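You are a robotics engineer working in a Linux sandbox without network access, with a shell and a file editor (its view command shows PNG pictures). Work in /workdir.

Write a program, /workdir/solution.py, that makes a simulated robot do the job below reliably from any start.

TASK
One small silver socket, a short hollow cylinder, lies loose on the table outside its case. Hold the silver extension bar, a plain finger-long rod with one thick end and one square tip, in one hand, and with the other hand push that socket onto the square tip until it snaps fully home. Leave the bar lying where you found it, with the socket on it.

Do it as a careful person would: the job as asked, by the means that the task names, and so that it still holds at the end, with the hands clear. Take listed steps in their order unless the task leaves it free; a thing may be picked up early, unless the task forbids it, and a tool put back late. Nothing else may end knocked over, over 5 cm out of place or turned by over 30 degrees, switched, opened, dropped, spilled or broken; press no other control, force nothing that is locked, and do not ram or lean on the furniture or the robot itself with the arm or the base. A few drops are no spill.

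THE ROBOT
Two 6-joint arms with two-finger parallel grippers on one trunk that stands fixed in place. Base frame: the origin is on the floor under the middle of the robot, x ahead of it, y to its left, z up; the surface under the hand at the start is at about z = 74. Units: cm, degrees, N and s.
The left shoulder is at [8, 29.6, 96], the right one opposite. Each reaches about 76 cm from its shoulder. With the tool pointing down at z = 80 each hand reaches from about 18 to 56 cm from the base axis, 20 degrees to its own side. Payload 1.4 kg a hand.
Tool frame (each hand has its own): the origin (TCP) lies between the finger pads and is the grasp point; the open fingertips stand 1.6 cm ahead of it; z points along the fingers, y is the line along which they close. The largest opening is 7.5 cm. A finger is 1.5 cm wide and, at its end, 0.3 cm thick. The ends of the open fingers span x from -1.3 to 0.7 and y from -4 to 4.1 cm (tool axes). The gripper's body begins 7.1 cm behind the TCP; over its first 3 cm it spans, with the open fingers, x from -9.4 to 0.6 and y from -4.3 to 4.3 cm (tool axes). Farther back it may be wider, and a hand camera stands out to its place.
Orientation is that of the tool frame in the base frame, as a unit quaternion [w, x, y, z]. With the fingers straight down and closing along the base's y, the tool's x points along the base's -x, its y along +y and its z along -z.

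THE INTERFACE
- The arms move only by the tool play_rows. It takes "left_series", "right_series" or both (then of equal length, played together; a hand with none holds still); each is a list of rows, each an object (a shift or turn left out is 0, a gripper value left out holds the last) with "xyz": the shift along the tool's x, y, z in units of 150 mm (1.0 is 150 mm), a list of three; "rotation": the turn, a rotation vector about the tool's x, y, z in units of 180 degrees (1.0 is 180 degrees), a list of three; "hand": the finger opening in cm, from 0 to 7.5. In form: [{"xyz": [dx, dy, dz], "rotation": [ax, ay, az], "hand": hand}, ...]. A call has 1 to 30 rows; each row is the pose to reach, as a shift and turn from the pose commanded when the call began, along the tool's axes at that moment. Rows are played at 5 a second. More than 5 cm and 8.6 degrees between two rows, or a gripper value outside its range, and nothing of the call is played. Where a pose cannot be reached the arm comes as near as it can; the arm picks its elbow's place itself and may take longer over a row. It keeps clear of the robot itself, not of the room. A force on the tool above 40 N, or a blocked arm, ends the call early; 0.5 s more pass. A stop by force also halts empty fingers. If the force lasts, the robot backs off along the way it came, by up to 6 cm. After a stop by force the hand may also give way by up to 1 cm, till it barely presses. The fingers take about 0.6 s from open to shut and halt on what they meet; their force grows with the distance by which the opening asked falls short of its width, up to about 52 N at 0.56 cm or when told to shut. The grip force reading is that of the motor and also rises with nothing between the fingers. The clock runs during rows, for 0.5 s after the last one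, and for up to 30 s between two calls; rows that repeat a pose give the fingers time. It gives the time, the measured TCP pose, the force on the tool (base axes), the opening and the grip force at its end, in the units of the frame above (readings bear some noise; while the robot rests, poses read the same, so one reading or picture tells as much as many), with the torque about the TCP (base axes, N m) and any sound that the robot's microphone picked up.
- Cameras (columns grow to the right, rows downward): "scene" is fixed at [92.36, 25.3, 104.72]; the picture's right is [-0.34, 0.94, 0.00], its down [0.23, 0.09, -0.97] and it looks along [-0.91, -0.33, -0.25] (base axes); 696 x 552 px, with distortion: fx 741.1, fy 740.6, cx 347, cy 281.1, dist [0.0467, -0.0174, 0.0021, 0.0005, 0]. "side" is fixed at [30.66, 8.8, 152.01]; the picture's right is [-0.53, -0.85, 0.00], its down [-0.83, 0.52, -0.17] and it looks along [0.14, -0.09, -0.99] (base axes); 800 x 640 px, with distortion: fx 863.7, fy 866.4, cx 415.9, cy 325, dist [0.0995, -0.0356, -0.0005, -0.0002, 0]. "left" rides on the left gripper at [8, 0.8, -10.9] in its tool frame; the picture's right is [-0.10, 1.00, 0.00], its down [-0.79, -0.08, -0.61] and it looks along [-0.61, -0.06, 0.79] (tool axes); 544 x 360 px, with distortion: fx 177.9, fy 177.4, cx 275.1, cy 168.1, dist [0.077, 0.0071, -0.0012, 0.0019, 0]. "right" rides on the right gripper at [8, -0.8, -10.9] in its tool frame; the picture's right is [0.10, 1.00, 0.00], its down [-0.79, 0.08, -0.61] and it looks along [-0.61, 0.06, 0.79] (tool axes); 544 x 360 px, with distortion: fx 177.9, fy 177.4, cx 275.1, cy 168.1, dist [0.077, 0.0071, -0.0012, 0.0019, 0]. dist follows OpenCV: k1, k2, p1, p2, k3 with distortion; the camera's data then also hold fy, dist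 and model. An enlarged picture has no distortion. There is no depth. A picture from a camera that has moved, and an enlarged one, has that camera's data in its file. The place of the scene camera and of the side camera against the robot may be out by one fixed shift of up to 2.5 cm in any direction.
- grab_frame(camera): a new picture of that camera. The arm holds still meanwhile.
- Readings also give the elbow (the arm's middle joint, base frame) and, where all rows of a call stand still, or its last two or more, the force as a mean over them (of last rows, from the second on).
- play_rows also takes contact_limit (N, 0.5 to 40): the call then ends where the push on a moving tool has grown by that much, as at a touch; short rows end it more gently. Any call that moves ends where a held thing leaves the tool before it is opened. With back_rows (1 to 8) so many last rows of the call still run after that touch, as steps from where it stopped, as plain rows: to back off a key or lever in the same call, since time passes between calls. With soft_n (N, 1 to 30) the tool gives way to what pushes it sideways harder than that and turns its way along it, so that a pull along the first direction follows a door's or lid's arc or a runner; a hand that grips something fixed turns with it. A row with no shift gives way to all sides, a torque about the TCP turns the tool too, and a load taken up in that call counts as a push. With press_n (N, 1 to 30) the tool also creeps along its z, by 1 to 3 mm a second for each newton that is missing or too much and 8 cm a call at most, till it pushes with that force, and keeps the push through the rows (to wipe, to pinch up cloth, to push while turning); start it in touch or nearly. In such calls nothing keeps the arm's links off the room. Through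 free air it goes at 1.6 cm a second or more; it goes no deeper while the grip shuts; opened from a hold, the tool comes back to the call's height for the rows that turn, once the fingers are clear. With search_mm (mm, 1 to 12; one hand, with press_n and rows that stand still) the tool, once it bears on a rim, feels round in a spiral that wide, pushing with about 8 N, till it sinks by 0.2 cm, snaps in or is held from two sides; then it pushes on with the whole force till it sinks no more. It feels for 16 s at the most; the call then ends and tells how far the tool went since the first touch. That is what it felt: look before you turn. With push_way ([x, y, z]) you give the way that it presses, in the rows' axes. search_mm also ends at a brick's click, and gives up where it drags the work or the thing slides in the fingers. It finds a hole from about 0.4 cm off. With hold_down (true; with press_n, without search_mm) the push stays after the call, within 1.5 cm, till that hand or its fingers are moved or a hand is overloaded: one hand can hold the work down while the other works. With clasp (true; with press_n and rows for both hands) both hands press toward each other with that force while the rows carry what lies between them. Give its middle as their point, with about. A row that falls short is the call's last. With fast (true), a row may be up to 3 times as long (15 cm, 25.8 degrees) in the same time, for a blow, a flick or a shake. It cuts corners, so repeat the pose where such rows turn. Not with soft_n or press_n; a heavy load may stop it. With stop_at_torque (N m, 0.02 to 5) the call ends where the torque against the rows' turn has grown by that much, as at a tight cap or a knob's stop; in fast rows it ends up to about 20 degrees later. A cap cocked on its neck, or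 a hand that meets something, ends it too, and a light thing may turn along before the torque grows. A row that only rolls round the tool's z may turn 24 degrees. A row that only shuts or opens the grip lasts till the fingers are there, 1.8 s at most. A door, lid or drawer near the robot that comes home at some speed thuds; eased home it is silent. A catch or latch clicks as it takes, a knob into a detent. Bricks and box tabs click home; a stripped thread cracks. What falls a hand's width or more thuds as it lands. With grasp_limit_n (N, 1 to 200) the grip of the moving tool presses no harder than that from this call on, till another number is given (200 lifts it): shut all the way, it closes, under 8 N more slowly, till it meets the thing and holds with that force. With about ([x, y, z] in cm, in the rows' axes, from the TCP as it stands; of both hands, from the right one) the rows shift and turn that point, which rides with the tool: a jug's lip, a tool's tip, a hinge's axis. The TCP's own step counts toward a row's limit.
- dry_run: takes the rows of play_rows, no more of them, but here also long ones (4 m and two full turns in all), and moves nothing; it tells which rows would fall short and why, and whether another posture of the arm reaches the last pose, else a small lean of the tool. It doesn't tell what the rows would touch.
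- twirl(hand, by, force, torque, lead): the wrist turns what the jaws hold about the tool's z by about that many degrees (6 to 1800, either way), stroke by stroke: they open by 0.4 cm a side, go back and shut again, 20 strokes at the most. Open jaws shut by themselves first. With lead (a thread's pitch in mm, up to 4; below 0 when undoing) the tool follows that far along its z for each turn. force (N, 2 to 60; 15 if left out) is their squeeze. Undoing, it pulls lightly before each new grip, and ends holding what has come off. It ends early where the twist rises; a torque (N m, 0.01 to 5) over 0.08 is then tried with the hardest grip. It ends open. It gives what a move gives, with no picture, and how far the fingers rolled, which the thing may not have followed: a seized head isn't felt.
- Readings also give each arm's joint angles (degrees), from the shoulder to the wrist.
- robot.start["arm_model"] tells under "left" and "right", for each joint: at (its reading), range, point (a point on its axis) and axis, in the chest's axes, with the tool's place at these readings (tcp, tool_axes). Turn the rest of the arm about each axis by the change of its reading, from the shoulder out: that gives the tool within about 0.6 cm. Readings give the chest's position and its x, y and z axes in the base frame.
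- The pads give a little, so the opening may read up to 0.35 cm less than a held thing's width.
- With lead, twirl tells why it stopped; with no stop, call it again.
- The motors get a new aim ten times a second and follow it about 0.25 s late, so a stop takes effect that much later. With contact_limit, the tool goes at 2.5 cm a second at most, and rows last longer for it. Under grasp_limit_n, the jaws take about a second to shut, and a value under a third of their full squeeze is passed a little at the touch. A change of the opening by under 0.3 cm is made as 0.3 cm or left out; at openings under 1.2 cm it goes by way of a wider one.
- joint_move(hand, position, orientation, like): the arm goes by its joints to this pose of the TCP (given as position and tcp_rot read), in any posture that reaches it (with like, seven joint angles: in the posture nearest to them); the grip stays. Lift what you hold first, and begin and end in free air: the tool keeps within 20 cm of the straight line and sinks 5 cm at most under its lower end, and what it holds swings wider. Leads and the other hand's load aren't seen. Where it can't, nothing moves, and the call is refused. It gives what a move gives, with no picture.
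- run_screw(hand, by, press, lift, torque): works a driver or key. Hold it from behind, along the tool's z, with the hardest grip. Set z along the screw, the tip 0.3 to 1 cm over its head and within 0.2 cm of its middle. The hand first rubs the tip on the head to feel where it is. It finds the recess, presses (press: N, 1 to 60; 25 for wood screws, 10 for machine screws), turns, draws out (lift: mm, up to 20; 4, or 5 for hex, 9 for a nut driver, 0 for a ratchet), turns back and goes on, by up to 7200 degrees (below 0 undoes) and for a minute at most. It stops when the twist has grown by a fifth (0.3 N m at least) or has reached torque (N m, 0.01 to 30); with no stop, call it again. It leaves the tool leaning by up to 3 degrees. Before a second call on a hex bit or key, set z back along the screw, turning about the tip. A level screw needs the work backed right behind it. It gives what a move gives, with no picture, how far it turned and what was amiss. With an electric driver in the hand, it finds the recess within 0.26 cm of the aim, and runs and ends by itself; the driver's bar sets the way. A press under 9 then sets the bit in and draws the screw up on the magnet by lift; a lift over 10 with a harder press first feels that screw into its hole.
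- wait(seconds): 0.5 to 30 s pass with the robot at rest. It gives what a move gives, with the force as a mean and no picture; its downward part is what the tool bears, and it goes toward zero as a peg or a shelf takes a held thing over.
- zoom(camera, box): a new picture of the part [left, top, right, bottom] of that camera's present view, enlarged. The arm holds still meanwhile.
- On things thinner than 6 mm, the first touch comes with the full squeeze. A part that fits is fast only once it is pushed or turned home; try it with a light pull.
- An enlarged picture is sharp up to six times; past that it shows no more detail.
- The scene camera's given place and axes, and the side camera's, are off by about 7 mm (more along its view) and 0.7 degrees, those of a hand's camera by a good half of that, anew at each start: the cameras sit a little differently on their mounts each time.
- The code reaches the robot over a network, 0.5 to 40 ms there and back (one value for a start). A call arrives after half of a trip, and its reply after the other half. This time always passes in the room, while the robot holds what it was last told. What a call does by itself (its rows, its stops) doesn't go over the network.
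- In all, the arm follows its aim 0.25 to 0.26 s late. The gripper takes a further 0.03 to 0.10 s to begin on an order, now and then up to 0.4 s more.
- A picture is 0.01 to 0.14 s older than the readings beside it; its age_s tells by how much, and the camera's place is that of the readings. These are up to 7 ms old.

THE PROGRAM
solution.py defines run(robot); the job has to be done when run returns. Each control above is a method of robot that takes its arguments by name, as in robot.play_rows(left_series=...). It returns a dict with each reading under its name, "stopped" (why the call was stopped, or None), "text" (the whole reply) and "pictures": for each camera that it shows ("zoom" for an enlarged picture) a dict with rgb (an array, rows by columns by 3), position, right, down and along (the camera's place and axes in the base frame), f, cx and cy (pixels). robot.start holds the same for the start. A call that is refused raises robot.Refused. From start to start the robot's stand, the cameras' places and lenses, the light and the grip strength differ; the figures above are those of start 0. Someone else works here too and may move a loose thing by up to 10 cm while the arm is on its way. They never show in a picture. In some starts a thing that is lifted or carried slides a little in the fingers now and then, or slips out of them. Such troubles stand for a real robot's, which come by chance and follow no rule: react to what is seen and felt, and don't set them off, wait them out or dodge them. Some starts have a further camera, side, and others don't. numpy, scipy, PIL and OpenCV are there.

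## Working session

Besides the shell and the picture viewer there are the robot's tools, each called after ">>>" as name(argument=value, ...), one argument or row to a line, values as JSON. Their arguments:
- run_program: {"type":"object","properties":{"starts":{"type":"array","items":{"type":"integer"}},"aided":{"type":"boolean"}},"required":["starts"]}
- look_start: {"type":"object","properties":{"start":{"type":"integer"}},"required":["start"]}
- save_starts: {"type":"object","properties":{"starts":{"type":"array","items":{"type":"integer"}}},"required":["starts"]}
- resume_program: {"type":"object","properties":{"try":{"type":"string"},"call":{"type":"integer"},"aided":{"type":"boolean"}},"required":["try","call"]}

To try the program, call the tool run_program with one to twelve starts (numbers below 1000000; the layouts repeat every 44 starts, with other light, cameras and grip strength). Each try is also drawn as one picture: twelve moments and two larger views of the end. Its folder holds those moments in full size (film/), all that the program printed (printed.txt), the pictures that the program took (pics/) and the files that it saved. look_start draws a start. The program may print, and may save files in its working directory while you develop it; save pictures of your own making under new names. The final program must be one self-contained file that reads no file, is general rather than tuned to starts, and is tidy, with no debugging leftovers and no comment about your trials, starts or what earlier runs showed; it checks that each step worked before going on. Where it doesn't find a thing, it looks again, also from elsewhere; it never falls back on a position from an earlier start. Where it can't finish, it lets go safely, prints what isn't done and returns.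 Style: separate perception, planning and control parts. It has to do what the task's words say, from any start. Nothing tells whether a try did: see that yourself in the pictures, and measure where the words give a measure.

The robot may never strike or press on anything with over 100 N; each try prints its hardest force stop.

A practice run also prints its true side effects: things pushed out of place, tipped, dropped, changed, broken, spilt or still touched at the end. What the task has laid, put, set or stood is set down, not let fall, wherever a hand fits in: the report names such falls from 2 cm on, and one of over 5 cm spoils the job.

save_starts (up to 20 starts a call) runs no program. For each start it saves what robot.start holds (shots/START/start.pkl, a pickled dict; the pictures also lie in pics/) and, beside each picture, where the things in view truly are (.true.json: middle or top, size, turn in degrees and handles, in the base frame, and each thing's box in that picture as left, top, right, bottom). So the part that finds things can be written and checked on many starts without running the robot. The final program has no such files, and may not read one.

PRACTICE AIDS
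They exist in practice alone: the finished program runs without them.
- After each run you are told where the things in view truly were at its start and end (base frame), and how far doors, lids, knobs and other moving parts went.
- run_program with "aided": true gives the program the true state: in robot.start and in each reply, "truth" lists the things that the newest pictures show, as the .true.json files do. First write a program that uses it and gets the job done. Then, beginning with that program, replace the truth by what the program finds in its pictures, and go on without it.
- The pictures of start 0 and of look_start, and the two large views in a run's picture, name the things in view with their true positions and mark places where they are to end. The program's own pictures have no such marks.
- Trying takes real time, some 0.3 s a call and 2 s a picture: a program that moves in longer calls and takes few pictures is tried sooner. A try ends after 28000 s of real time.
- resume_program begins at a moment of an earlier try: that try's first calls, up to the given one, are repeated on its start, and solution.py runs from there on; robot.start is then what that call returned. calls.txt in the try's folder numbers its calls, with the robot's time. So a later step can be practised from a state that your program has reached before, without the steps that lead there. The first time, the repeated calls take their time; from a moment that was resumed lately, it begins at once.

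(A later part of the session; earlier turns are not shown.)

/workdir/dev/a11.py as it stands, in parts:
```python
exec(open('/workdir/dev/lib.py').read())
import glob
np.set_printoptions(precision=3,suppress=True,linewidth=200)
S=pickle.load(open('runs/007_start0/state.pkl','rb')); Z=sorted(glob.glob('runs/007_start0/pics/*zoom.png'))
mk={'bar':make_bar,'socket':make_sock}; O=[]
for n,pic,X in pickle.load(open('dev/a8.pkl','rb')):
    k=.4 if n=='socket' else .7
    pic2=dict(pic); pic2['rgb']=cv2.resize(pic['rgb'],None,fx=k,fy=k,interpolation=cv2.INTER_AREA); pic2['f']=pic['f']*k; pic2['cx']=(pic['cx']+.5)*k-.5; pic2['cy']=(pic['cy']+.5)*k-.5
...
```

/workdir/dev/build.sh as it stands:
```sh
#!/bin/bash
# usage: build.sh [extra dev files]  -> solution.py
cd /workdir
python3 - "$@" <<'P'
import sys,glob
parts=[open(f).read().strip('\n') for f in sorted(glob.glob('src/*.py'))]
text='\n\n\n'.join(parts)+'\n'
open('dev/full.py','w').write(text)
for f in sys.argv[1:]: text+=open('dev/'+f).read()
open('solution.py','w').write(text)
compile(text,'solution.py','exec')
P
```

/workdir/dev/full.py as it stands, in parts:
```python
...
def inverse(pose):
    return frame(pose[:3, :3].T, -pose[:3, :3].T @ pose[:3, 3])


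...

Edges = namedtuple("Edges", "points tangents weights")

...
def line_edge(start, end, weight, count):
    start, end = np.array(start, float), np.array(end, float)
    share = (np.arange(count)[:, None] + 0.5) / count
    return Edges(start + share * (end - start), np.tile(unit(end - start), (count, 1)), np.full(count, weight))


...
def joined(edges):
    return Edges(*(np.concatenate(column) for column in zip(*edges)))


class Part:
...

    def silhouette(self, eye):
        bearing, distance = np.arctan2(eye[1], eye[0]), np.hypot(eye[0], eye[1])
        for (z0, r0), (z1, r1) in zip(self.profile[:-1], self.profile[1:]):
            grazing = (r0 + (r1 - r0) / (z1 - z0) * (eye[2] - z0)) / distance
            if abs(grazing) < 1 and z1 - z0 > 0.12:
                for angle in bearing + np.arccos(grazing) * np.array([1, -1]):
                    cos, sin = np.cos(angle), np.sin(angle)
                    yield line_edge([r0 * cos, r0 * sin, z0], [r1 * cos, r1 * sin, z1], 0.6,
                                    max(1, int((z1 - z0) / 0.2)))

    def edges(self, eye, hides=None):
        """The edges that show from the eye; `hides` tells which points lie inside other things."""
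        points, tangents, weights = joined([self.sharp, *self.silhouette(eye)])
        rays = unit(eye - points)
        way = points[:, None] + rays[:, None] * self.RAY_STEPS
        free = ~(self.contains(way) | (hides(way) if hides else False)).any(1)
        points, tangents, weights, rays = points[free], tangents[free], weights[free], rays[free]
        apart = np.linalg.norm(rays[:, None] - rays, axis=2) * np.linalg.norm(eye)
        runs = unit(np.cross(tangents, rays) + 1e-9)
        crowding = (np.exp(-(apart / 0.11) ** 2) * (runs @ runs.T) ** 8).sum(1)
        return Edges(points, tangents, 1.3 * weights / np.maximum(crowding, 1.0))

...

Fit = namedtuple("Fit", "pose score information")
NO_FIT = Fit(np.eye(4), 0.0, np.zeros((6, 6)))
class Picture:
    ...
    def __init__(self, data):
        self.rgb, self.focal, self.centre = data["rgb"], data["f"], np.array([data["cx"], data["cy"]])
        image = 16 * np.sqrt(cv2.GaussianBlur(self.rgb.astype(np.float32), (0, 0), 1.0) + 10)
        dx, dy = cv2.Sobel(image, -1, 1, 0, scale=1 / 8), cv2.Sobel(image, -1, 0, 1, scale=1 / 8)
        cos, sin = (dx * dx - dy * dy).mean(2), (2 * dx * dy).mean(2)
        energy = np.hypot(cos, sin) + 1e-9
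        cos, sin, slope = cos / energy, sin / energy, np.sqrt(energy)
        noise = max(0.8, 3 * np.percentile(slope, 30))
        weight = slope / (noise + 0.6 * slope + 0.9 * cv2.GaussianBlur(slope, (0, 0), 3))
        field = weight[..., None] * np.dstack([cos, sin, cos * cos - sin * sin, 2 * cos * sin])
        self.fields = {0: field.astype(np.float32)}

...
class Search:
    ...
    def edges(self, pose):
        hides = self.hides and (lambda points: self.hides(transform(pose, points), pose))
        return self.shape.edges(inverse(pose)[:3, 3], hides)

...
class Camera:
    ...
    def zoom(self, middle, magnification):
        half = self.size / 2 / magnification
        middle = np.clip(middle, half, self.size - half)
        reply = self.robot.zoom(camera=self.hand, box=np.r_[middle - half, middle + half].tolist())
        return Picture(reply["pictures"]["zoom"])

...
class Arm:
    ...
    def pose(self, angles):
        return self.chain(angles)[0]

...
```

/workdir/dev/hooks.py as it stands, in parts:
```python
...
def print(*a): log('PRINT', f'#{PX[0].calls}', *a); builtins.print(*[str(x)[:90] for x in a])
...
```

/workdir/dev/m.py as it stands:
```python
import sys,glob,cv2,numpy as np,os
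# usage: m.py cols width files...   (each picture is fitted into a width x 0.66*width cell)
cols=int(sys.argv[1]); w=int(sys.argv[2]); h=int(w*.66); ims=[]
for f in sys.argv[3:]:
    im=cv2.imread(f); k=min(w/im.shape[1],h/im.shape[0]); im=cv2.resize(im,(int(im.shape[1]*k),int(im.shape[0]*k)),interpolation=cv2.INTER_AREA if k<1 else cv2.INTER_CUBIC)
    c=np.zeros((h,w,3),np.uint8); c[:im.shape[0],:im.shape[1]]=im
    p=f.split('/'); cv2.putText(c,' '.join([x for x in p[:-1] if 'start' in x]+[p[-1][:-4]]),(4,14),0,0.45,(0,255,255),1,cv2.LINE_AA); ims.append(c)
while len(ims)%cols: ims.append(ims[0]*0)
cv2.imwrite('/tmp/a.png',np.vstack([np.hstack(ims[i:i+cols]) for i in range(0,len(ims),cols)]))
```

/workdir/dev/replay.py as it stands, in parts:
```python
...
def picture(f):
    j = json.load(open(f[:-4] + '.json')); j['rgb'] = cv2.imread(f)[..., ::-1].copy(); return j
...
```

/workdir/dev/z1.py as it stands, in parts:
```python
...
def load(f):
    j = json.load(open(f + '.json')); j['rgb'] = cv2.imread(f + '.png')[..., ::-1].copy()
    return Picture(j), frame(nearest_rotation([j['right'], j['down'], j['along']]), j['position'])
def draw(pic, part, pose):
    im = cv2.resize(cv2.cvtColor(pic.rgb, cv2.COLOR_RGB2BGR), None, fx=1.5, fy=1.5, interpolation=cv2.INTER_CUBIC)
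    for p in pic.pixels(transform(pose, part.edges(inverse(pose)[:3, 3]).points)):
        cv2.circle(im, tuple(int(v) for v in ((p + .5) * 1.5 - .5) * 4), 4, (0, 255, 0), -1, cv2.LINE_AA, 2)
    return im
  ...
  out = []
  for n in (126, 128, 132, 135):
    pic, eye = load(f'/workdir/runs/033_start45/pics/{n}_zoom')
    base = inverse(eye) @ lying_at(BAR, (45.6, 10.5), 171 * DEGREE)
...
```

View /tmp/a.png

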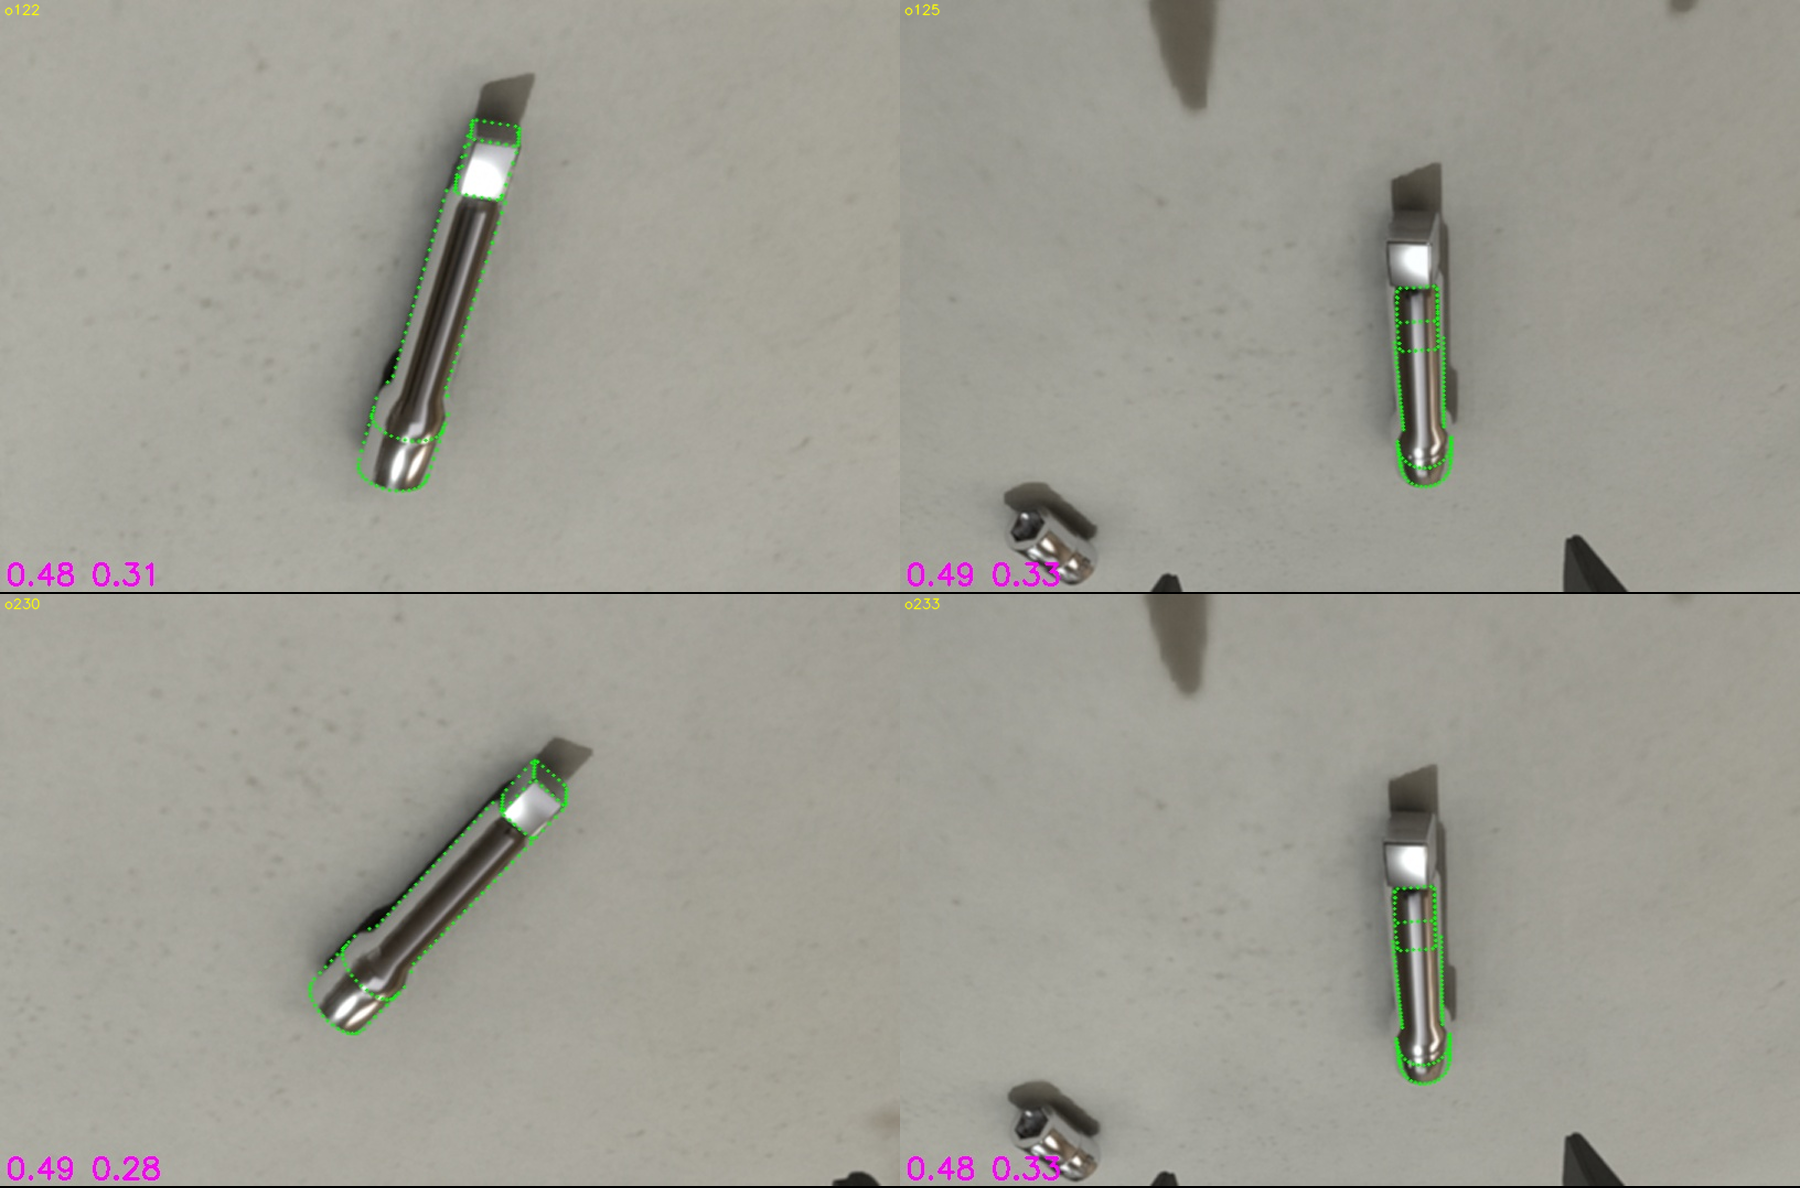

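```bash
cd /workdir; ls runs/033_start45/pics/*zoom.png | wc -l; grep -c zoom runs/033_start45/calls.txt; python3 - <<'E'
s=open('/workdir/dev/z1.py').read()
s=s.replace("def draw(","""import glob
def by_call(run, n):
    calls = [int(l.split()[0]) for l in open(f'/workdir/runs/{run}/calls.txt') if l.split()[-1] == 'zoom']
    files = sorted(glob.glob(f'/workdir/runs/{run}/pics/*zoom.png'), key=lambda f: int(f.split('/')[-1].split('_')[0]))
    return load(files[calls.index(n)][:-4])
def draw(""").replace("(126, 128, 132, 135)","(125, 127, 131, 134)").replace("load(f'/workdir/runs/033_start45/pics/{n}_zoom')","by_call('033_start45', n)")
open('/workdir/dev/z1.py','w').write(s)
E
python3 dev/z1.py && python3 dev/m.py 2 800 /tmp/z125.png /tmp/z127.png /tmp/z131.png /tmp/z134.png
```

```text
1614
1614
125
   0.41 [47.91 11.43 74.47] [-0.99  0.15 -0.07] streak 0.2
   0.4 [46.87 11.57 75.39] [-0.98  0.18  0.01] streak 0.18
   0.39 [46.27 11.54 75.91] [-0.99  0.16  0.06] streak 0.15
   0.39 [46.59 11.59 75.19] [-0.98  0.15 -0.1 ] streak 0.19
   0.38 [47.31 11.49 74.99] [-0.99  0.13 -0.02] streak 0.18
   0.37 [46.11 11.68 75.61] [-0.98  0.17 -0.06] streak 0.2
   0.37 [45.61 11.87 74.75] [-0.99  0.12  0.07] streak 0.17
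   0.35 [45.44 11.88 74.91] [-0.99  0.12  0.08] streak 0.17
   0.35 [46.08 11.54 76.05] [-0.98  0.17  0.07] streak 0.17
   0.35 [45.26 11.9  75.09] [-0.99  0.12  0.09] streak 0.17
   0.34 [45.94 11.56 76.18] [-0.98  0.16  0.08] streak 0.15
   0.34 [46.   11.68 75.71] [-0.98  0.18 -0.06] streak 0.19
   0.18 [46.34 10.46 74.01] [-0.98  0.22 -0.04] streak 0.09
   0.17 [46.1  10.5  74.27] [-0.98  0.21 -0.01] streak 0.08
127
   0.46 [48.15 11.57 74.4 ] [-0.99  0.14  0.06] streak 0.13
   0.46 [46.31 11.83 75.17] [-0.98  0.15 -0.1 ] streak 0.17
   0.45 [46.29 11.83 75.19] [-0.98  0.15 -0.1 ] streak 0.17
   0.45 [46.28 11.83 75.2 ] [-0.98  0.15 -0.1 ] streak 0.17
   0.45 [48.01 11.59 74.54] [-0.99  0.14  0.07] streak 0.12
   0.44 [46.3  11.83 75.18] [-0.98  0.15 -0.1 ] streak 0.17
   0.43 [46.29 11.83 75.19] [-0.98  0.15 -0.1 ] streak 0.17
   0.41 [46.5  11.83 74.79] [-0.99  0.13 -0.08] streak 0.15
   0.41 [46.34 11.83 75.12] [-0.98  0.14 -0.11] streak 0.17
   0.38 [47.88 11.61 74.68] [-0.99  0.14  0.08] streak 0.13
   0.38 [47.7  11.65 74.42] [-0.99  0.15 -0.03] streak 0.12
   0.2 [46.33 10.74 75.76] [-0.98  0.17 -0.02] streak 0.04
   0.17 [46.86 10.57 74.18] [-0.99  0.15  0.03] streak 0.04
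   0.12 [44.55 10.56 75.2 ] [-0.99  0.1   0.05] streak 0.03
131
   0.5 [46.03 11.82 75.35] [-0.98  0.15 -0.09] streak 0.1
   0.49 [46.04 11.82 75.34] [-0.98  0.15 -0.09] streak 0.1
   0.47 [46.04 11.82 75.33] [-0.98  0.15 -0.09] streak 0.1
   0.47 [46.04 11.82 75.33] [-0.98  0.15 -0.09] streak 0.1
   0.44 [46.97 11.56 74.84] [-0.99  0.14 -0.09] streak 0.11
   0.42 [46.93 11.57 74.88] [-0.99  0.14 -0.09] streak 0.1
   0.4 [46.92 11.57 74.78] [-0.98  0.13 -0.12] streak 0.1
   0.39 [47.97 11.43 74.85] [-0.98  0.17  0.06] streak 0.07
   0.39 [47.53 11.54 75.15] [-0.98  0.18  0.08] streak 0.07
   0.39 [46.9  11.59 74.9 ] [-0.99  0.13 -0.09] streak 0.1
   0.32 [47.95 11.18 73.39] [-0.98  0.13 -0.13] streak 0.08
   0.24 [46.12 10.78 76.06] [-0.98  0.18  0.06] streak 0.02
   0.23 [46.   10.79 76.01] [-0.98  0.18  0.03] streak 0.02
   0.16 [45.5  10.28 74.55] [-1.    0.08  0.06] streak 0.04
134
   0.4 [47.38 11.81 75.25] [-0.98  0.16  0.1 ] streak 0.06
   0.4 [46.61 11.93 75.37] [-0.99  0.17  0.03] streak 0.08
   0.38 [46.63 11.93 75.36] [-0.99  0.17  0.03] streak 0.08
   0.37 [46.34 11.98 75.42] [-0.99  0.16  0.01] streak 0.08
   0.33 [46.94 11.77 74.79] [-0.99  0.13 -0.09] streak 0.08
   0.33 [45.88 12.04 75.23] [-0.99  0.15 -0.02] streak 0.1
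   0.32 [47.93 11.36 73.43] [-0.98  0.14 -0.14] streak 0.1
   0.23 [46.26 10.96 75.92] [-0.98  0.18  0.05] streak 0.0
   0.22 [45.66 11.17 76.05] [-0.97  0.17  0.17] streak 0.04
   0.21 [45.72 10.79 75.02] [-0.97  0.19  0.15] streak 0.04
   0.2 [46.52 10.44 73.89] [-0.98  0.19  0.01] streak 0.04
   0.2 [45.19 11.   75.64] [-0.95  0.2   0.23] streak 0.05
   0.2 [45.68 11.03 75.84] [-0.98  0.18  0.1 ] streak 0.03
   0.15 [45.72 10.56 73.71] [-0.98  0.17 -0.04] streak 0.04
```

View /tmp/a.png

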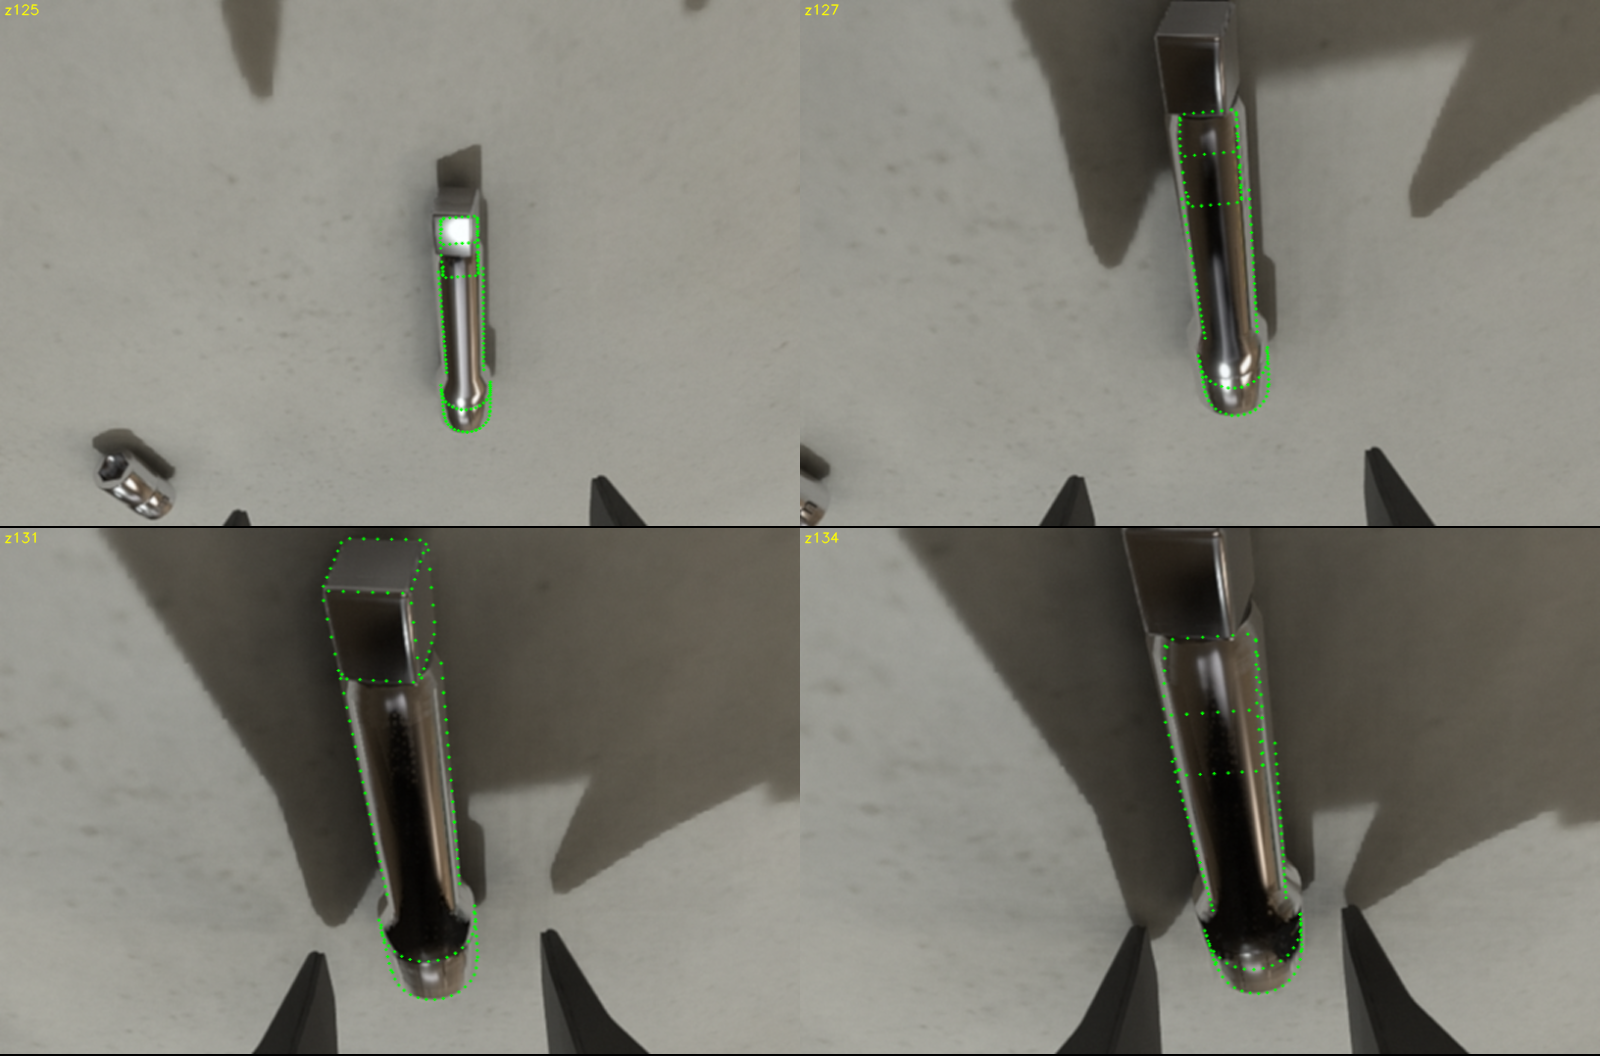

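```bash
cd /workdir; n=$(grep -n "passed its limit" runs/033_start8/log.txt | head -1 | cut -d: -f1); sed -n "$((n-16)),$((n+2))p" runs/033_start8/log.txt | cut -c1-150; grep "FAULT\|^take \|^lay_down\|held left" runs/033_start8/log.txt | head -30; echo; grep -v "^  fit\|^  truth\|^  spots\| look \|  press" runs/033_start6/log.txt | cut -c1-420 | sed -n 1,200p | awk 'NR<14 || /PRINT|^#|put_back|lay_down/' | head -48
```

```text
  truth #377 t=386.1 [('ext', [38.1, 8.5, 74.7], 6.0, 92), ('10 ', [44.7, -5.0, 74.8], -90.0, 90)]
  fit #377 bar 0.39 roll 0 d [-0.55 -0.79  2.33] [-11.4 -13.9  -3.2]
  fit #377 bar 0.34 roll 120 d [ 0.29  0.04 -1.21] [ 6.4 -1.5 -4. ]
  fit #377 bar 0.31 roll 60 d [-1.67 -0.83  2.74] [-11.5   7.2 -14.7]
  fit #377 bar 0.22 roll 150 d [-1.52 -1.29  3.53] [ 1.2  7.8 -8.5]
  truth #378 t=386.1 [('ext', [38.1, 8.5, 74.7], 6.0, 92), ('10 ', [44.7, -5.0, 74.8], -90.0, 90)]
  fit #378 bar 0.39 roll 60 d [-1.08  0.64  1.02] [-4.9 -0.5 -2.5]
  fit #378 bar 0.34 roll 150 d [ 0.11  0.13 -0.44] [-1.8  1.  -9.8]
  truth #380 t=394.4 [('ext', [38.1, 8.5, 74.7], 6.0, 92), ('10 ', [44.7, -5.0, 74.8], -90.0, 90)]
  fit #380 fingers 0.86 roll 0 d [-0.08  0.34 -0.1 ] [0. 0. 0.]
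  truth #381 t=394.4 [('ext', [38.1, 8.5, 74.7], 6.0, 92), ('10 ', [44.7, -5.0, 74.8], -90.0, 90)]
  fit #381 bar 0.41 roll 90 d [ 2.03 -0.69  1.55] [ 0.4 -3.7 -5.8]
  fit #381 bar 0.34 roll 45 d [ 2.12 -0.15  0.79] [-7.3  1.7 -0.4]
  truth #383 t=397.8 [('ext', [38.1, 8.5, 74.7], 6.0, 92), ('10 ', [44.7, -5.0, 74.8], -90.0, 90)]
  fit #383 bar 0.39 roll 90 d [ 0.06  0.5  -0.97] [-1.3 -1.7 -1.7]
  fit #383 bar 0.33 roll 75 d [0.49 1.01 0.15] [-3.   0.   1.1]
#384 t=400.2 stopped in row 2 (left hand): the force on the tool passed its limit at 40 N (the readings are from after the stop); the commanded pose i
PRINT #384 Setback: stopped in row 2 (left hand): the force on the tool passed its limit at 40 N (the readings are from after the stop)
take_stock #384 t=400.2 
take #1 t=3.8 left
  held left [-0.02  0.    0.22] [-0.   0.3  0.6] roll 168 0
FAULT displace (53, -2) -135 5
lay_down #44 t=52.5 left
take #57 t=70.5 left
take #384 t=400.2 left
  held left [0.06 0.01 0.2 ] [ 0. -0.  1.] roll 166 0
take #434 t=455.8 right
  held left [ 0.05 -0.01  0.2 ] [ 0.   0.4 -0.1] roll 165 0
lay_down #505 t=545.2 left

take #1 t=3.8 left
check_hold #53 t=62.2 left
  held left [0.26 0.01 0.28] [ 0.  -0.3  1.2] roll 149 4
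FAULT displace (26, 20) -30 1
lay_down #54 t=62.2 left
take #68 t=85.3 left
check_hold #112 t=134.7 left
  held left [ 0.41 -0.02  0.46] [ -0.1 -32.   -0.4] roll 162 1
lay_down #113 t=134.7 left
FAULT displaced
take_stock #126 t=155.9 
take #126 t=155.9 left
PRINT #163 Setback: the bar was not found within reach
lay_down #212 t=263.2 left
#336 t=419.8 None ['heard: snap']
put_back #341 t=426.9 
lay_down #343 t=433.3 left
lay_down #403 t=522.0 left
PRINT #417 Setback: the bar does not lie where it was found
put_back #417 t=541.0 
#419 t=545.7 None ["left hand out of reach, approached as far as the arm can: row 3 (row 3: the arm would meet the robot's body; short by 0.5 cm and 1.0 degrees)"]
PRINT #421 Setback: an arm fell short of its path
put_back #421 t=547.2 
#422 t=548.0 None ["left hand out of reach, approached as far as the arm can: row 1 (row 1: the arm would meet the robot's body; short by 1.3 cm and 2.0 degrees)"]
PRINT #424 Setback: an arm fell short of its path
put_back #424 t=549.5 
#425 t=550.2 None ["left hand out of reach, approached as far as the arm can: row 1 (row 1: the arm would meet the robot's body; short by 1.6 cm and 2.0 degrees)"]
PRINT #427 Setback: an arm fell short of its path
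put_back #427 t=551.7 
#428 t=552.5 None ["left hand out of reach, approached as far as the arm can: row 1 (row 1: the arm would meet the robot's body; short by 1.7 cm and 2.0 degrees)"]
PRINT #430 Setback: an arm fell short of its path
put_back #430 t=554.0 
#431 t=554.7 None ["left hand out of reach, approached as far as the arm can: row 1 (row 1: the arm would meet the robot's body; short by 1.7 cm and 2.0 degrees)"]
PRINT #433 Setback: an arm fell short of its path
put_back #433 t=556.2 
#434 t=557.0 None ["left hand out of reach, approached as far as the arm can: row 1 (row 1: the arm would meet the robot's body; short by 1.8 cm and 2.0 degrees)"]
PRINT #434 Setback: a move was refused: it found no way there; nothing moved
put_back #434 t=557.0 
#435 t=557.8 None ["left hand out of reach, approached as far as the arm can: row 1 (row 1: the arm would meet the robot's body; short by 1.8 cm and 2.0 degrees)"]
PRINT #435 Setback: a move was refused: it found no way there; nothing moved
put_back #435 t=557.8 
#436 t=558.6 None ["left hand out of reach, approached as far as the arm can: row 1 (row 1: the arm would meet the robot's body; short by 1.8 cm and 2.0 degrees)"]
PRINT #436 Setback: a move was refused: it found no way there; nothing moved
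put_back #436 t=558.6 
#437 t=559.4 None ["left hand out of reach, approached as far as the arm can: row 1 (row 1: the arm would meet the robot's body; short by 1.7 cm and 2.0 degrees)"]
PRINT #437 Setback: a move was refused: it found no way there; nothing moved
put_back #437 t=559.4 
#438 t=560.2 None ["left hand out of reach, approached as far as the arm can: row 1 (row 1: the arm would meet the robot's body; short by 1.9 cm and 2.0 degrees)"]
```

```bash
cd /workdir; python3 - <<'E'
import pickle
t=pickle.load(open('runs/033_start8/trace.pkl','rb'))
for n,r in t:
    if 379<=n<=386: print(n,r['left_position'],r['left_tcp_rot'],r['left_wrist_force'],r['left_joint angles'],r['left_width'])
print()
t=pickle.load(open('runs/033_start6/trace.pkl','rb'))
for n,r in t:
    if 410<=n<=424: print(n,r['left_position'],r['left_tcp_rot'],r['left_wrist_force'],r['left_joint angles'],r['left_width'])
E
sed -n '/^take #57/,/^take_stock/p' runs/033_start8/log.txt | grep -v "^  truth" | cut -c1-110 | awk '/fit/ && $3=="bar" && $4>0.33 || /spots/' | head -70; sed -n '/^lay_down #403/,/^put_back #417/p' runs/033_start6/log.txt | cut -c1-150;  cd runs/033_start8; python3 ../../dev/m.py 3 600 o378.jpg o381.jpg o383.jpg ../033_start6/o417.jpg ../033_start6/o416.jpg
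```

```text
379 [37.07, 10.49, 82.58] [0.079, 0.718, 0.687, 0.073] [-0.6, 0.1, 0.8] [40.9, 26.1, 0.0, 110.2, 33.8, 97.5, -52.2] 7.5
382 [38.62, 9.68, 77.28] [0.07, 0.71, 0.697, 0.075] [-2.8, 2.7, 1.7] [40.4, 37.0, 0.0, 106.9, 27.3, 97.8, -51.2] 5.5
384 [39.0, 9.41, 76.39] [0.079, 0.708, 0.698, 0.074] [-0.6, 0.7, -0.1] [40.3, 38.3, 0.0, 107.2, 24.6, 97.6, -51.2] 4.0
385 [38.74, 9.79, 83.62] [0.071, 0.708, 0.698, 0.074] [1.2, -2.0, -3.8] [40.0, 29.1, 0.0, 102.7, 39.2, 97.6, -51.4] 4.0
386 [31.39, 15.18, 98.39] [0.167, 0.263, 0.949, -0.043] [1.2, -1.3, -0.3] [30.5, -4.0, 0.0, 107.5, 56.7, 90.2, -0.6] 7.5

410 [24.14, 21.07, 75.63] [-0.014, 0.266, 0.964, 0.003] [-1.5, -0.3, 4.9] [27.1, 21.0, 0.0, 139.5, 21.2, 90.0, -3.7] 1.62
411 [24.16, 21.07, 75.58] [-0.015, 0.264, 0.964, 0.003] [-1.5, 0.6, 10.7] [27.0, 21.2, 0.0, 139.5, 21.0, 90.0, -3.7] 1.62
412 [24.1, 21.09, 75.63] [-0.015, 0.265, 0.964, 0.003] [-1.3, 0.0, 1.2] [27.0, 21.2, 0.0, 139.4, 21.3, 90.0, -3.7] 1.9
413 [24.1, 21.07, 75.63] [-0.015, 0.265, 0.964, 0.003] [-0.2, -0.4, 1.7] [27.1, 21.2, 0.0, 139.4, 21.3, 90.0, -3.7] 2.41
414 [24.11, 21.09, 75.63] [-0.015, 0.265, 0.964, 0.003] [-1.0, -0.3, 1.5] [27.0, 21.2, 0.0, 139.4, 21.3, 90.0, -3.7] 3.21
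415 [23.84, 21.35, 81.07] [-0.022, 0.266, 0.964, 0.004] [-0.6, 0.0, -2.3] [26.8, 10.3, 0.0, 136.2, 36.0, 90.0, -4.0] 3.21
418 [23.48, 21.43, 84.32] [-0.027, 0.266, 0.964, 0.006] [0.0, -0.2, -1.3] [26.9, 5.1, 0.0, 133.0, 45.1, 90.0, -3.9] 3.21
419 [21.21, 22.68, 90.15] [0.046, 0.252, 0.967, -0.013] [3.0, -1.7, 1.1] [26.1, -16.1, 0.0, 135.7, 54.9, 89.6, -3.1] 7.5
420 [21.23, 22.67, 90.15] [0.047, 0.253, 0.966, -0.013] [1.0, -0.4, 1.1] [26.2, -16.1, 0.0, 135.7, 54.8, 89.6, -3.1] 7.5
421 [21.23, 22.67, 90.15] [0.047, 0.253, 0.966, -0.013] [0.1, 0.3, 1.0] [26.2, -16.1, 0.0, 135.7, 54.8, 89.6, -3.1] 7.5
422 [20.9, 22.76, 90.7] [0.054, 0.251, 0.966, -0.014] [1.0, 0.4, -0.9] [26.3, -18.1, 0.0, 135.7, 56.1, 89.6, -2.8] 7.5
423 [20.91, 22.75, 90.7] [0.054, 0.251, 0.966, -0.014] [0.7, 0.3, 0.9] [26.3, -18.1, 0.0, 135.7, 56.0, 89.6, -2.8] 7.5
424 [20.91, 22.75, 90.7] [0.054, 0.251, 0.966, -0.014] [-0.2, 0.3, -0.4] [26.3, -18.1, 0.0, 135.7, 56.0, 89.6, -2.8] 7.5
  spots #61 bar [[37.5, 10.25], [41.5, -3.0], [56.0, 26.0]]
  fit #62 bar 0.36 roll 30 d [-0.03 -0.4   0.61] [-3.   1.6  5.5]
  fit #65 bar 0.38 roll 105 d [ 0.01 -0.09 -0.03] [-1.5  2.2  3.8]
  fit #68 bar 0.39 roll 75 d [1.32 1.07 1.49] [ 1.3 -1.2  1.1]
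  fit #70 bar 0.54 roll 90 d [ 0.19  0.25 -0.36] [ 2.1 -1.7 -0.9]
  fit #70 bar 0.36 roll 150 d [-0.05  0.48  0.06] [ 9.  -6.2 -5.8]
  fit #74 bar 0.56 roll 0 d [ 0.04  0.14 -0.18] [ 0.3 -0.8 -0.4]
  fit #81 bar 0.60 roll 0 d [ 0.04  0.1  -0.05] [0.4 0.1 0. ]
  fit #90 bar 0.62 roll 0 d [ 0.02 -0.09 -0.03] [-0.1 -0.3 -0.5]
  fit #99 bar 0.62 roll 0 d [-0.03 -0.03  0.01] [ 0.1 -0.1 -0. ]
  fit #108 bar 0.63 roll 0 d [-0.03 -0.02 -0.01] [0.1 0.1 0.1]
  fit #117 bar 0.63 roll 0 d [-0.01 -0.    0.02] [-0.2 -0.  -0.1]
  fit #126 bar 0.62 roll 0 d [ 0.02 -0.03 -0.02] [0.3 0.3 0.2]
  fit #135 bar 0.63 roll 0 d [-0.03  0.02  0.01] [-0.2 -0.2 -0.2]
  fit #144 bar 0.62 roll 0 d [ 0.05  0.   -0.02] [0.1 0.2 0.1]
  fit #153 bar 0.62 roll 0 d [-0.01 -0.    0.03] [-0.2 -0.3 -0.2]
  fit #162 bar 0.61 roll 0 d [-0.04  0.01  0.01] [-0.   0.2  0.1]
  spots #166 bar [[39.25, 10.5], [44.25, -4.25], [52.25, -18.5]]
  fit #167 bar 0.47 roll 0 d [-0.1   0.19 -0.21] [9.7 5.  2.5]
  fit #167 bar 0.35 roll 150 d [-0.24  1.14 -1.52] [4.1 1.5 3.8]
  fit #169 bar 0.35 roll 30 d [-1.14 -0.3   2.7 ] [ 2.4 -6.2 -1.5]
  fit #170 bar 0.47 roll 165 d [ 0.07 -0.02 -0.01] [-3.6  3.2  5.1]
  fit #170 bar 0.36 roll 90 d [ 0.02 -0.07 -0.4 ] [-0.4  4.   8.3]
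  fit #173 bar 0.45 roll 165 d [-0.94  0.59  1.48] [ 2.3 -1.4 -0.5]
  fit #175 bar 0.55 roll 0 d [ 0.04  0.37 -0.08] [ 1.8 -1.3  0. ]
  fit #175 bar 0.34 roll 165 d [-0.22  0.59  0.41] [9.3 0.5 1.2]
  fit #181 bar 0.55 roll 0 d [0.1  0.26 0.04] [-0.3 -0.4 -0.6]
  fit #186 bar 0.62 roll 0 d [ 0.04  0.09 -0.08] [0.5 0.1 0.5]
  fit #195 bar 0.62 roll 0 d [ 0.02 -0.03  0.  ] [-0.2 -0.3 -0.4]
  fit #204 bar 0.62 roll 0 d [-0.08  0.04  0.02] [ 0.2 -0.  -0.1]
  fit #213 bar 0.62 roll 0 d [ 0.05 -0.08 -0.03] [-0.  -0.2 -0.3]
  fit #222 bar 0.62 roll 0 d [-0.   -0.08 -0.02] [0.1 0.2 0.1]
  fit #231 bar 0.62 roll 0 d [ 0.  0. -0.] [-0.   0.1  0.1]
  fit #240 bar 0.62 roll 0 d [ 0.   -0.01  0.  ] [-0.  -0.2 -0.2]
  fit #249 bar 0.63 roll 0 d [-0.02  0.01 -0.01] [ 0.1 -0.2 -0.1]
  fit #258 bar 0.63 roll 0 d [ 0.    0.   -0.01] [0.  0.5 0.3]
  fit #267 bar 0.63 roll 0 d [ 0.07 -0.   -0.02] [-0.   0.1 -0.1]
  spots #271 bar [[38.75, 8.5]]
  fit #272 bar 0.37 roll 0 d [ 0.09 -0.03  0.36] [5.4 2.9 1.4]
  fit #272 bar 0.36 roll 90 d [-0.01  0.15 -0.21] [26.4  4.3 -1.8]
  fit #273 bar 0.37 roll 30 d [ 0.79 -0.6   0.98] [ 1.3  1.2 -1.2]
  fit #273 bar 0.35 roll 105 d [-0.08  0.09 -0.34] [4.3 4.3 0.2]
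  fit #276 bar 0.47 roll 165 d [-0.14  0.87 -0.32] [ 2.1 -1.4 -0.8]
  fit #276 bar 0.35 roll 90 d [-0.45  0.99  0.7 ] [ 7.5  0.5 -0.4]
  fit #278 bar 0.54 roll 0 d [-0.01  0.29 -0.17] [ 1.8 -1.1 -0.2]
  fit #278 bar 0.34 roll 150 d [-0.27  0.17 -0.19] [2.  0.5 0.5]
  fit #285 bar 0.54 roll 0 d [0.04 0.21 0.03] [-0.1 -0.3 -0. ]
  fit #291 bar 0.59 roll 0 d [0.01 0.1  0.04] [0.2 0.3 0.2]
  fit #300 bar 0.62 roll 0 d [ 0.04 -0.12 -0.11] [ 0.4 -0.2 -0.3]
  fit #309 bar 0.63 roll 0 d [-0.03 -0.03 -0.02] [ 0.  -0.2 -0.2]
  fit #318 bar 0.63 roll 0 d [ 0.03 -0.03 -0.02] [ 0.1 -0.2 -0.1]
  fit #327 bar 0.63 roll 0 d [-0.01 -0.   -0.01] [-0.  -0.1 -0.1]
  fit #336 bar 0.64 roll 0 d [-0.   -0.01  0.  ] [0.  0.3 0.2]
  fit #345 bar 0.62 roll 0 d [-0.01 -0.01 -0.01] [0.  0.1 0. ]
  fit #354 bar 0.63 roll 0 d [0.01 0.01 0.01] [-0.1 -0.3 -0.3]
  fit #363 bar 0.63 roll 0 d [-0.01 -0.01 -0.01] [-0.   0.1  0.1]
  fit #372 bar 0.62 roll 0 d [0.04 0.03 0.02] [-0.1 -0.1 -0.2]
  spots #376 bar [[35.5, 9.5]]
  fit #377 bar 0.39 roll 0 d [-0.55 -0.79  2.33] [-11.4 -13.9  -3.2]
  fit #377 bar 0.34 roll 120 d [ 0.29  0.04 -1.21] [ 6.4 -1.5 -4. ]
  fit #378 bar 0.39 roll 60 d [-1.08  0.64  1.02] [-4.9 -0.5 -2.5]
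  fit #378 bar 0.34 roll 150 d [ 0.11  0.13 -0.44] [-1.8  1.  -9.8]
  fit #381 bar 0.41 roll 90 d [ 2.03 -0.69  1.55] [ 0.4 -3.7 -5.8]
  fit #381 bar 0.34 roll 45 d [ 2.12 -0.15  0.79] [-7.3  1.7 -0.4]
  fit #383 bar 0.39 roll 90 d [ 0.06  0.5  -0.97] [-1.3 -1.7 -1.7]
lay_down #403 t=522.0 left
  truth #416 t=541.0 [('ext', [26.3, 20.1, 74.8], 62.0, 90), ('10 ', [29.8, 18.2, 74.8], 63.0, 90)]
  fit #416 bar with its socket 0.30 roll 90 d [-0.02 -0.12 -0.09] [-2.1 -0.5 -0.1]
  truth #417 t=541.0 [('ext', [26.3, 20.1, 74.8], 62.0, 90), ('10 ', [29.8, 18.2, 74.8], 63.0, 90)]
  fit #417 bar 0.34 roll 105 d [-0.17 -1.51 -1.89] [ 0.4 -0.7 -1.5]
PRINT #417 Setback: the bar does not lie where it was found
take_stock #417 t=541.0 
put_back #417 t=541.0 
```

View /tmp/a.png

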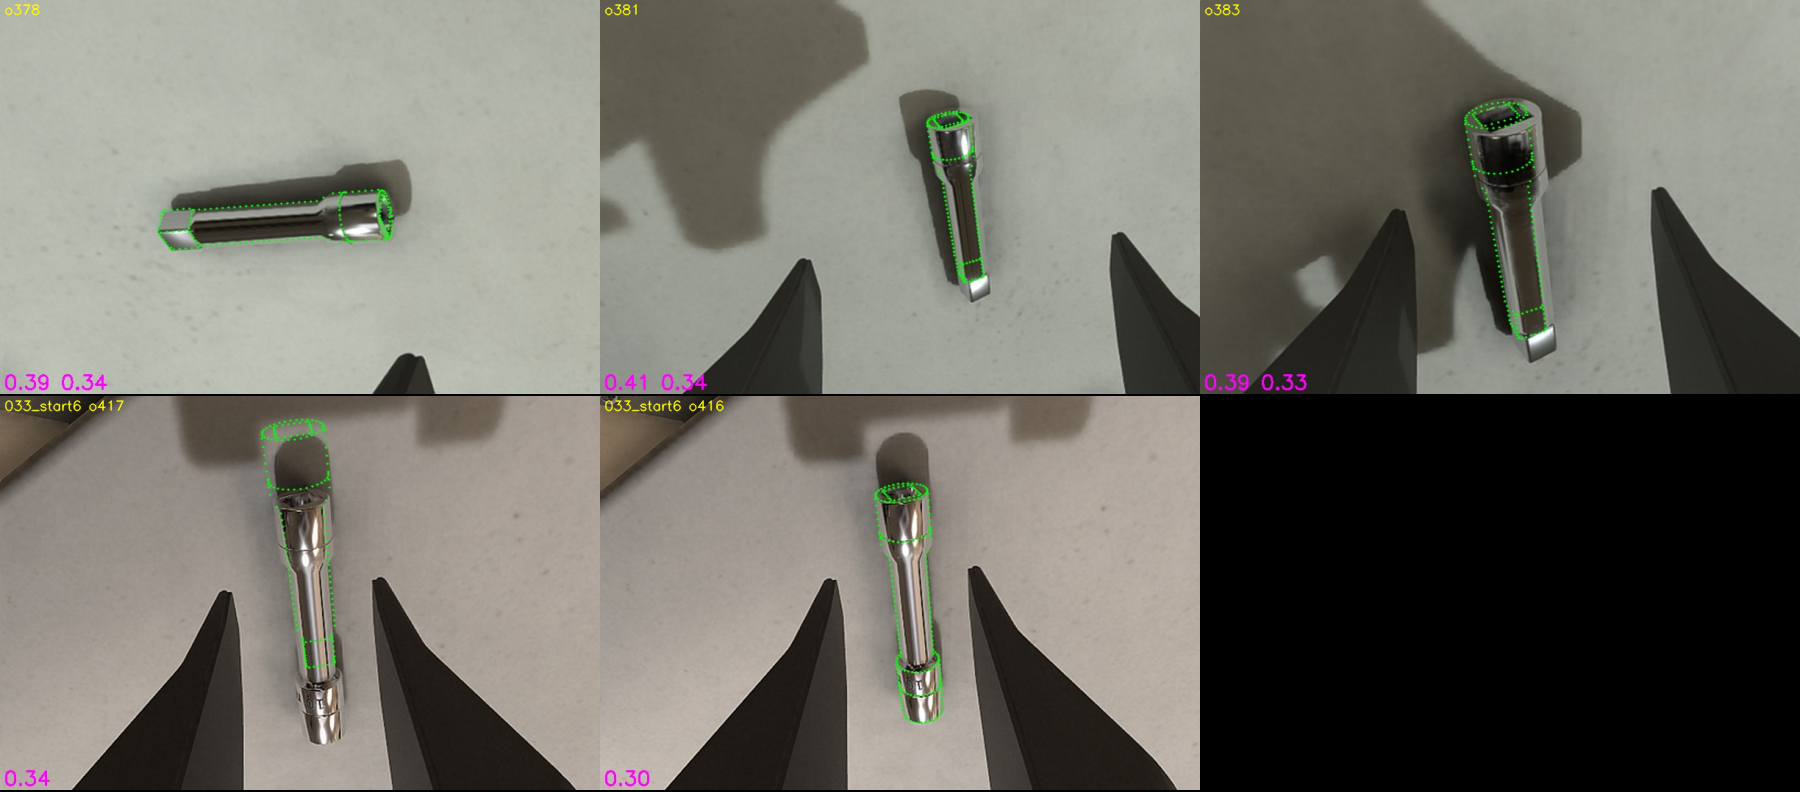

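```bash
cd /workdir; cp -r src /tmp/src_before_horizon; cp dev/full.py dev/full_old.py; python3 - <<'E'
def sub(f,a,b):
    s=open(f).read(); assert s.count(a)==1,(f,a,s.count(a)); open(f,'w').write(s.replace(a,b))
b='src/b_shapes.py'; c='src/c_fit.py'; d='src/d_camera.py'; e='src/e_search.py'
sub(b,'''    def silhouette(self, eye):
        bearing, distance = np.arctan2(eye[1], eye[0]), np.hypot(eye[0], eye[1])
        for (z0, r0), (z1, r1) in zip(self.profile[:-1], self.profile[1:]):
            grazing = (r0 + (r1 - r0) / (z1 - z0) * (eye[2] - z0)) / distance
            if abs(grazing) < 1 and z1 - z0 > 0.12:
                for angle in bearing + np.arccos(grazing) * np.array([1, -1]):
                    cos, sin = np.cos(angle), np.sin(angle)
                    yield line_edge([r0 * cos, r0 * sin, z0], [r1 * cos, r1 * sin, z1], 0.6,
                                    max(1, int((z1 - z0) / 0.2)))

    def edges(self, eye, hides=None):
        """The edges that show from the eye; `hides` tells which points lie inside other things."""
        points, tangents, weights = joined([self.sharp, *self.silhouette(eye)])
''','''    def side_lines(self, eye, up):
        """The outline of the round side and, if it is known which way is up, the horizon mirrored in it."""
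        bearing, distance = np.arctan2(eye[1], eye[0]), np.hypot(eye[0], eye[1])
        for (z0, r0), (z1, r1) in zip(self.profile[:-1], self.profile[1:]):
            grazing = (r0 + (r1 - r0) / (z1 - z0) * (eye[2] - z0)) / distance
            if abs(grazing) < 1 and z1 - z0 > 0.12:
                lines = [(side * np.arccos(grazing), WS) for side in (1, -1)]
                if up is not None and z1 - z0 > 1.0:
                    zenith = np.angle(complex(*up[:2]) / complex(*eye[:2]))
                    lines += [(zenith / 2 + side * np.pi / 4, WH) for side in (1, -1)]
                for angle, weight in lines:
                    cos, sin = np.cos(bearing + angle), np.sin(bearing + angle)
                    yield line_edge([r0 * cos, r0 * sin, z0], [r1 * cos, r1 * sin, z1], weight,
                                    max(1, int((z1 - z0) / 0.2)))

    def edges(self, eye, hides=None, up=None):
        """The edges that show from the eye; `hides` tells which points lie inside other things."""
        points, tangents, weights = joined([self.sharp, *self.side_lines(eye, up)])
''')
sub(b,'''    def edges(self, eye, hides=None):
        lines = [([0.57''','''    def edges(self, *_):
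        lines = [([0.57''')
sub(b,'''Edges = namedtuple(''','''WS, WH = 0.6, 0.4
Edges = namedtuple(''')
sub(c,'''        image = 16 *''','''        self.up = np.array([data[axis][2] for axis in ("right", "down", "along")])
        image = 16 *''')
sub(c,'''        return self.shape.edges(inverse(pose)[:3, 3], hides)''','''        return self.shape.edges(inverse(pose)[:3, 3], hides, self.picture.up @ pose[:3, :3] if USE_UP[0] else None)''')
sub(c,'''Fit = namedtuple(''','''USE_UP = [True]
Fit = namedtuple(''')
E
dev/build.sh; ls runs/033_start8/pics | head -20 | tr '\n' ' '; grep -m2 truth runs/033_start8/log.txt; cat runs/033_start8/pics/004_zoom.json
```

```text
000_left.json 000_left.png 000_right.json 000_right.png 000_scene.json 000_scene.png 000_side.json 000_side.png 004_zoom.json 004_zoom.png 005_zoom.json 005_zoom.png 006_zoom.json 006_zoom.png 007_zoom.json 007_zoom.png 008_zoom.json 008_zoom.png 010_zoom.json 010_zoom.png   truth #3 t=5.7 [('ext', [48.0, 1.2, 74.7], 0.0, 92), ('10 ', [44.7, -5.0, 74.8], -90.0, 90)]
  truth #4 t=5.7 [('ext', [48.0, 1.2, 74.7], 0.0, 92), ('10 ', [44.7, -5.0, 74.8], -90.0, 90)]
{"position": [24.54, 0.8, 106.21], "right": [0.093, 0.9952, 0.029], "down": [0.5336, -0.0744, 0.8424], "along": [0.8406, -0.0628, -0.538], "f": 674.7, "cx": 267.2, "cy": 194.2, "age_s": 0.087}
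```

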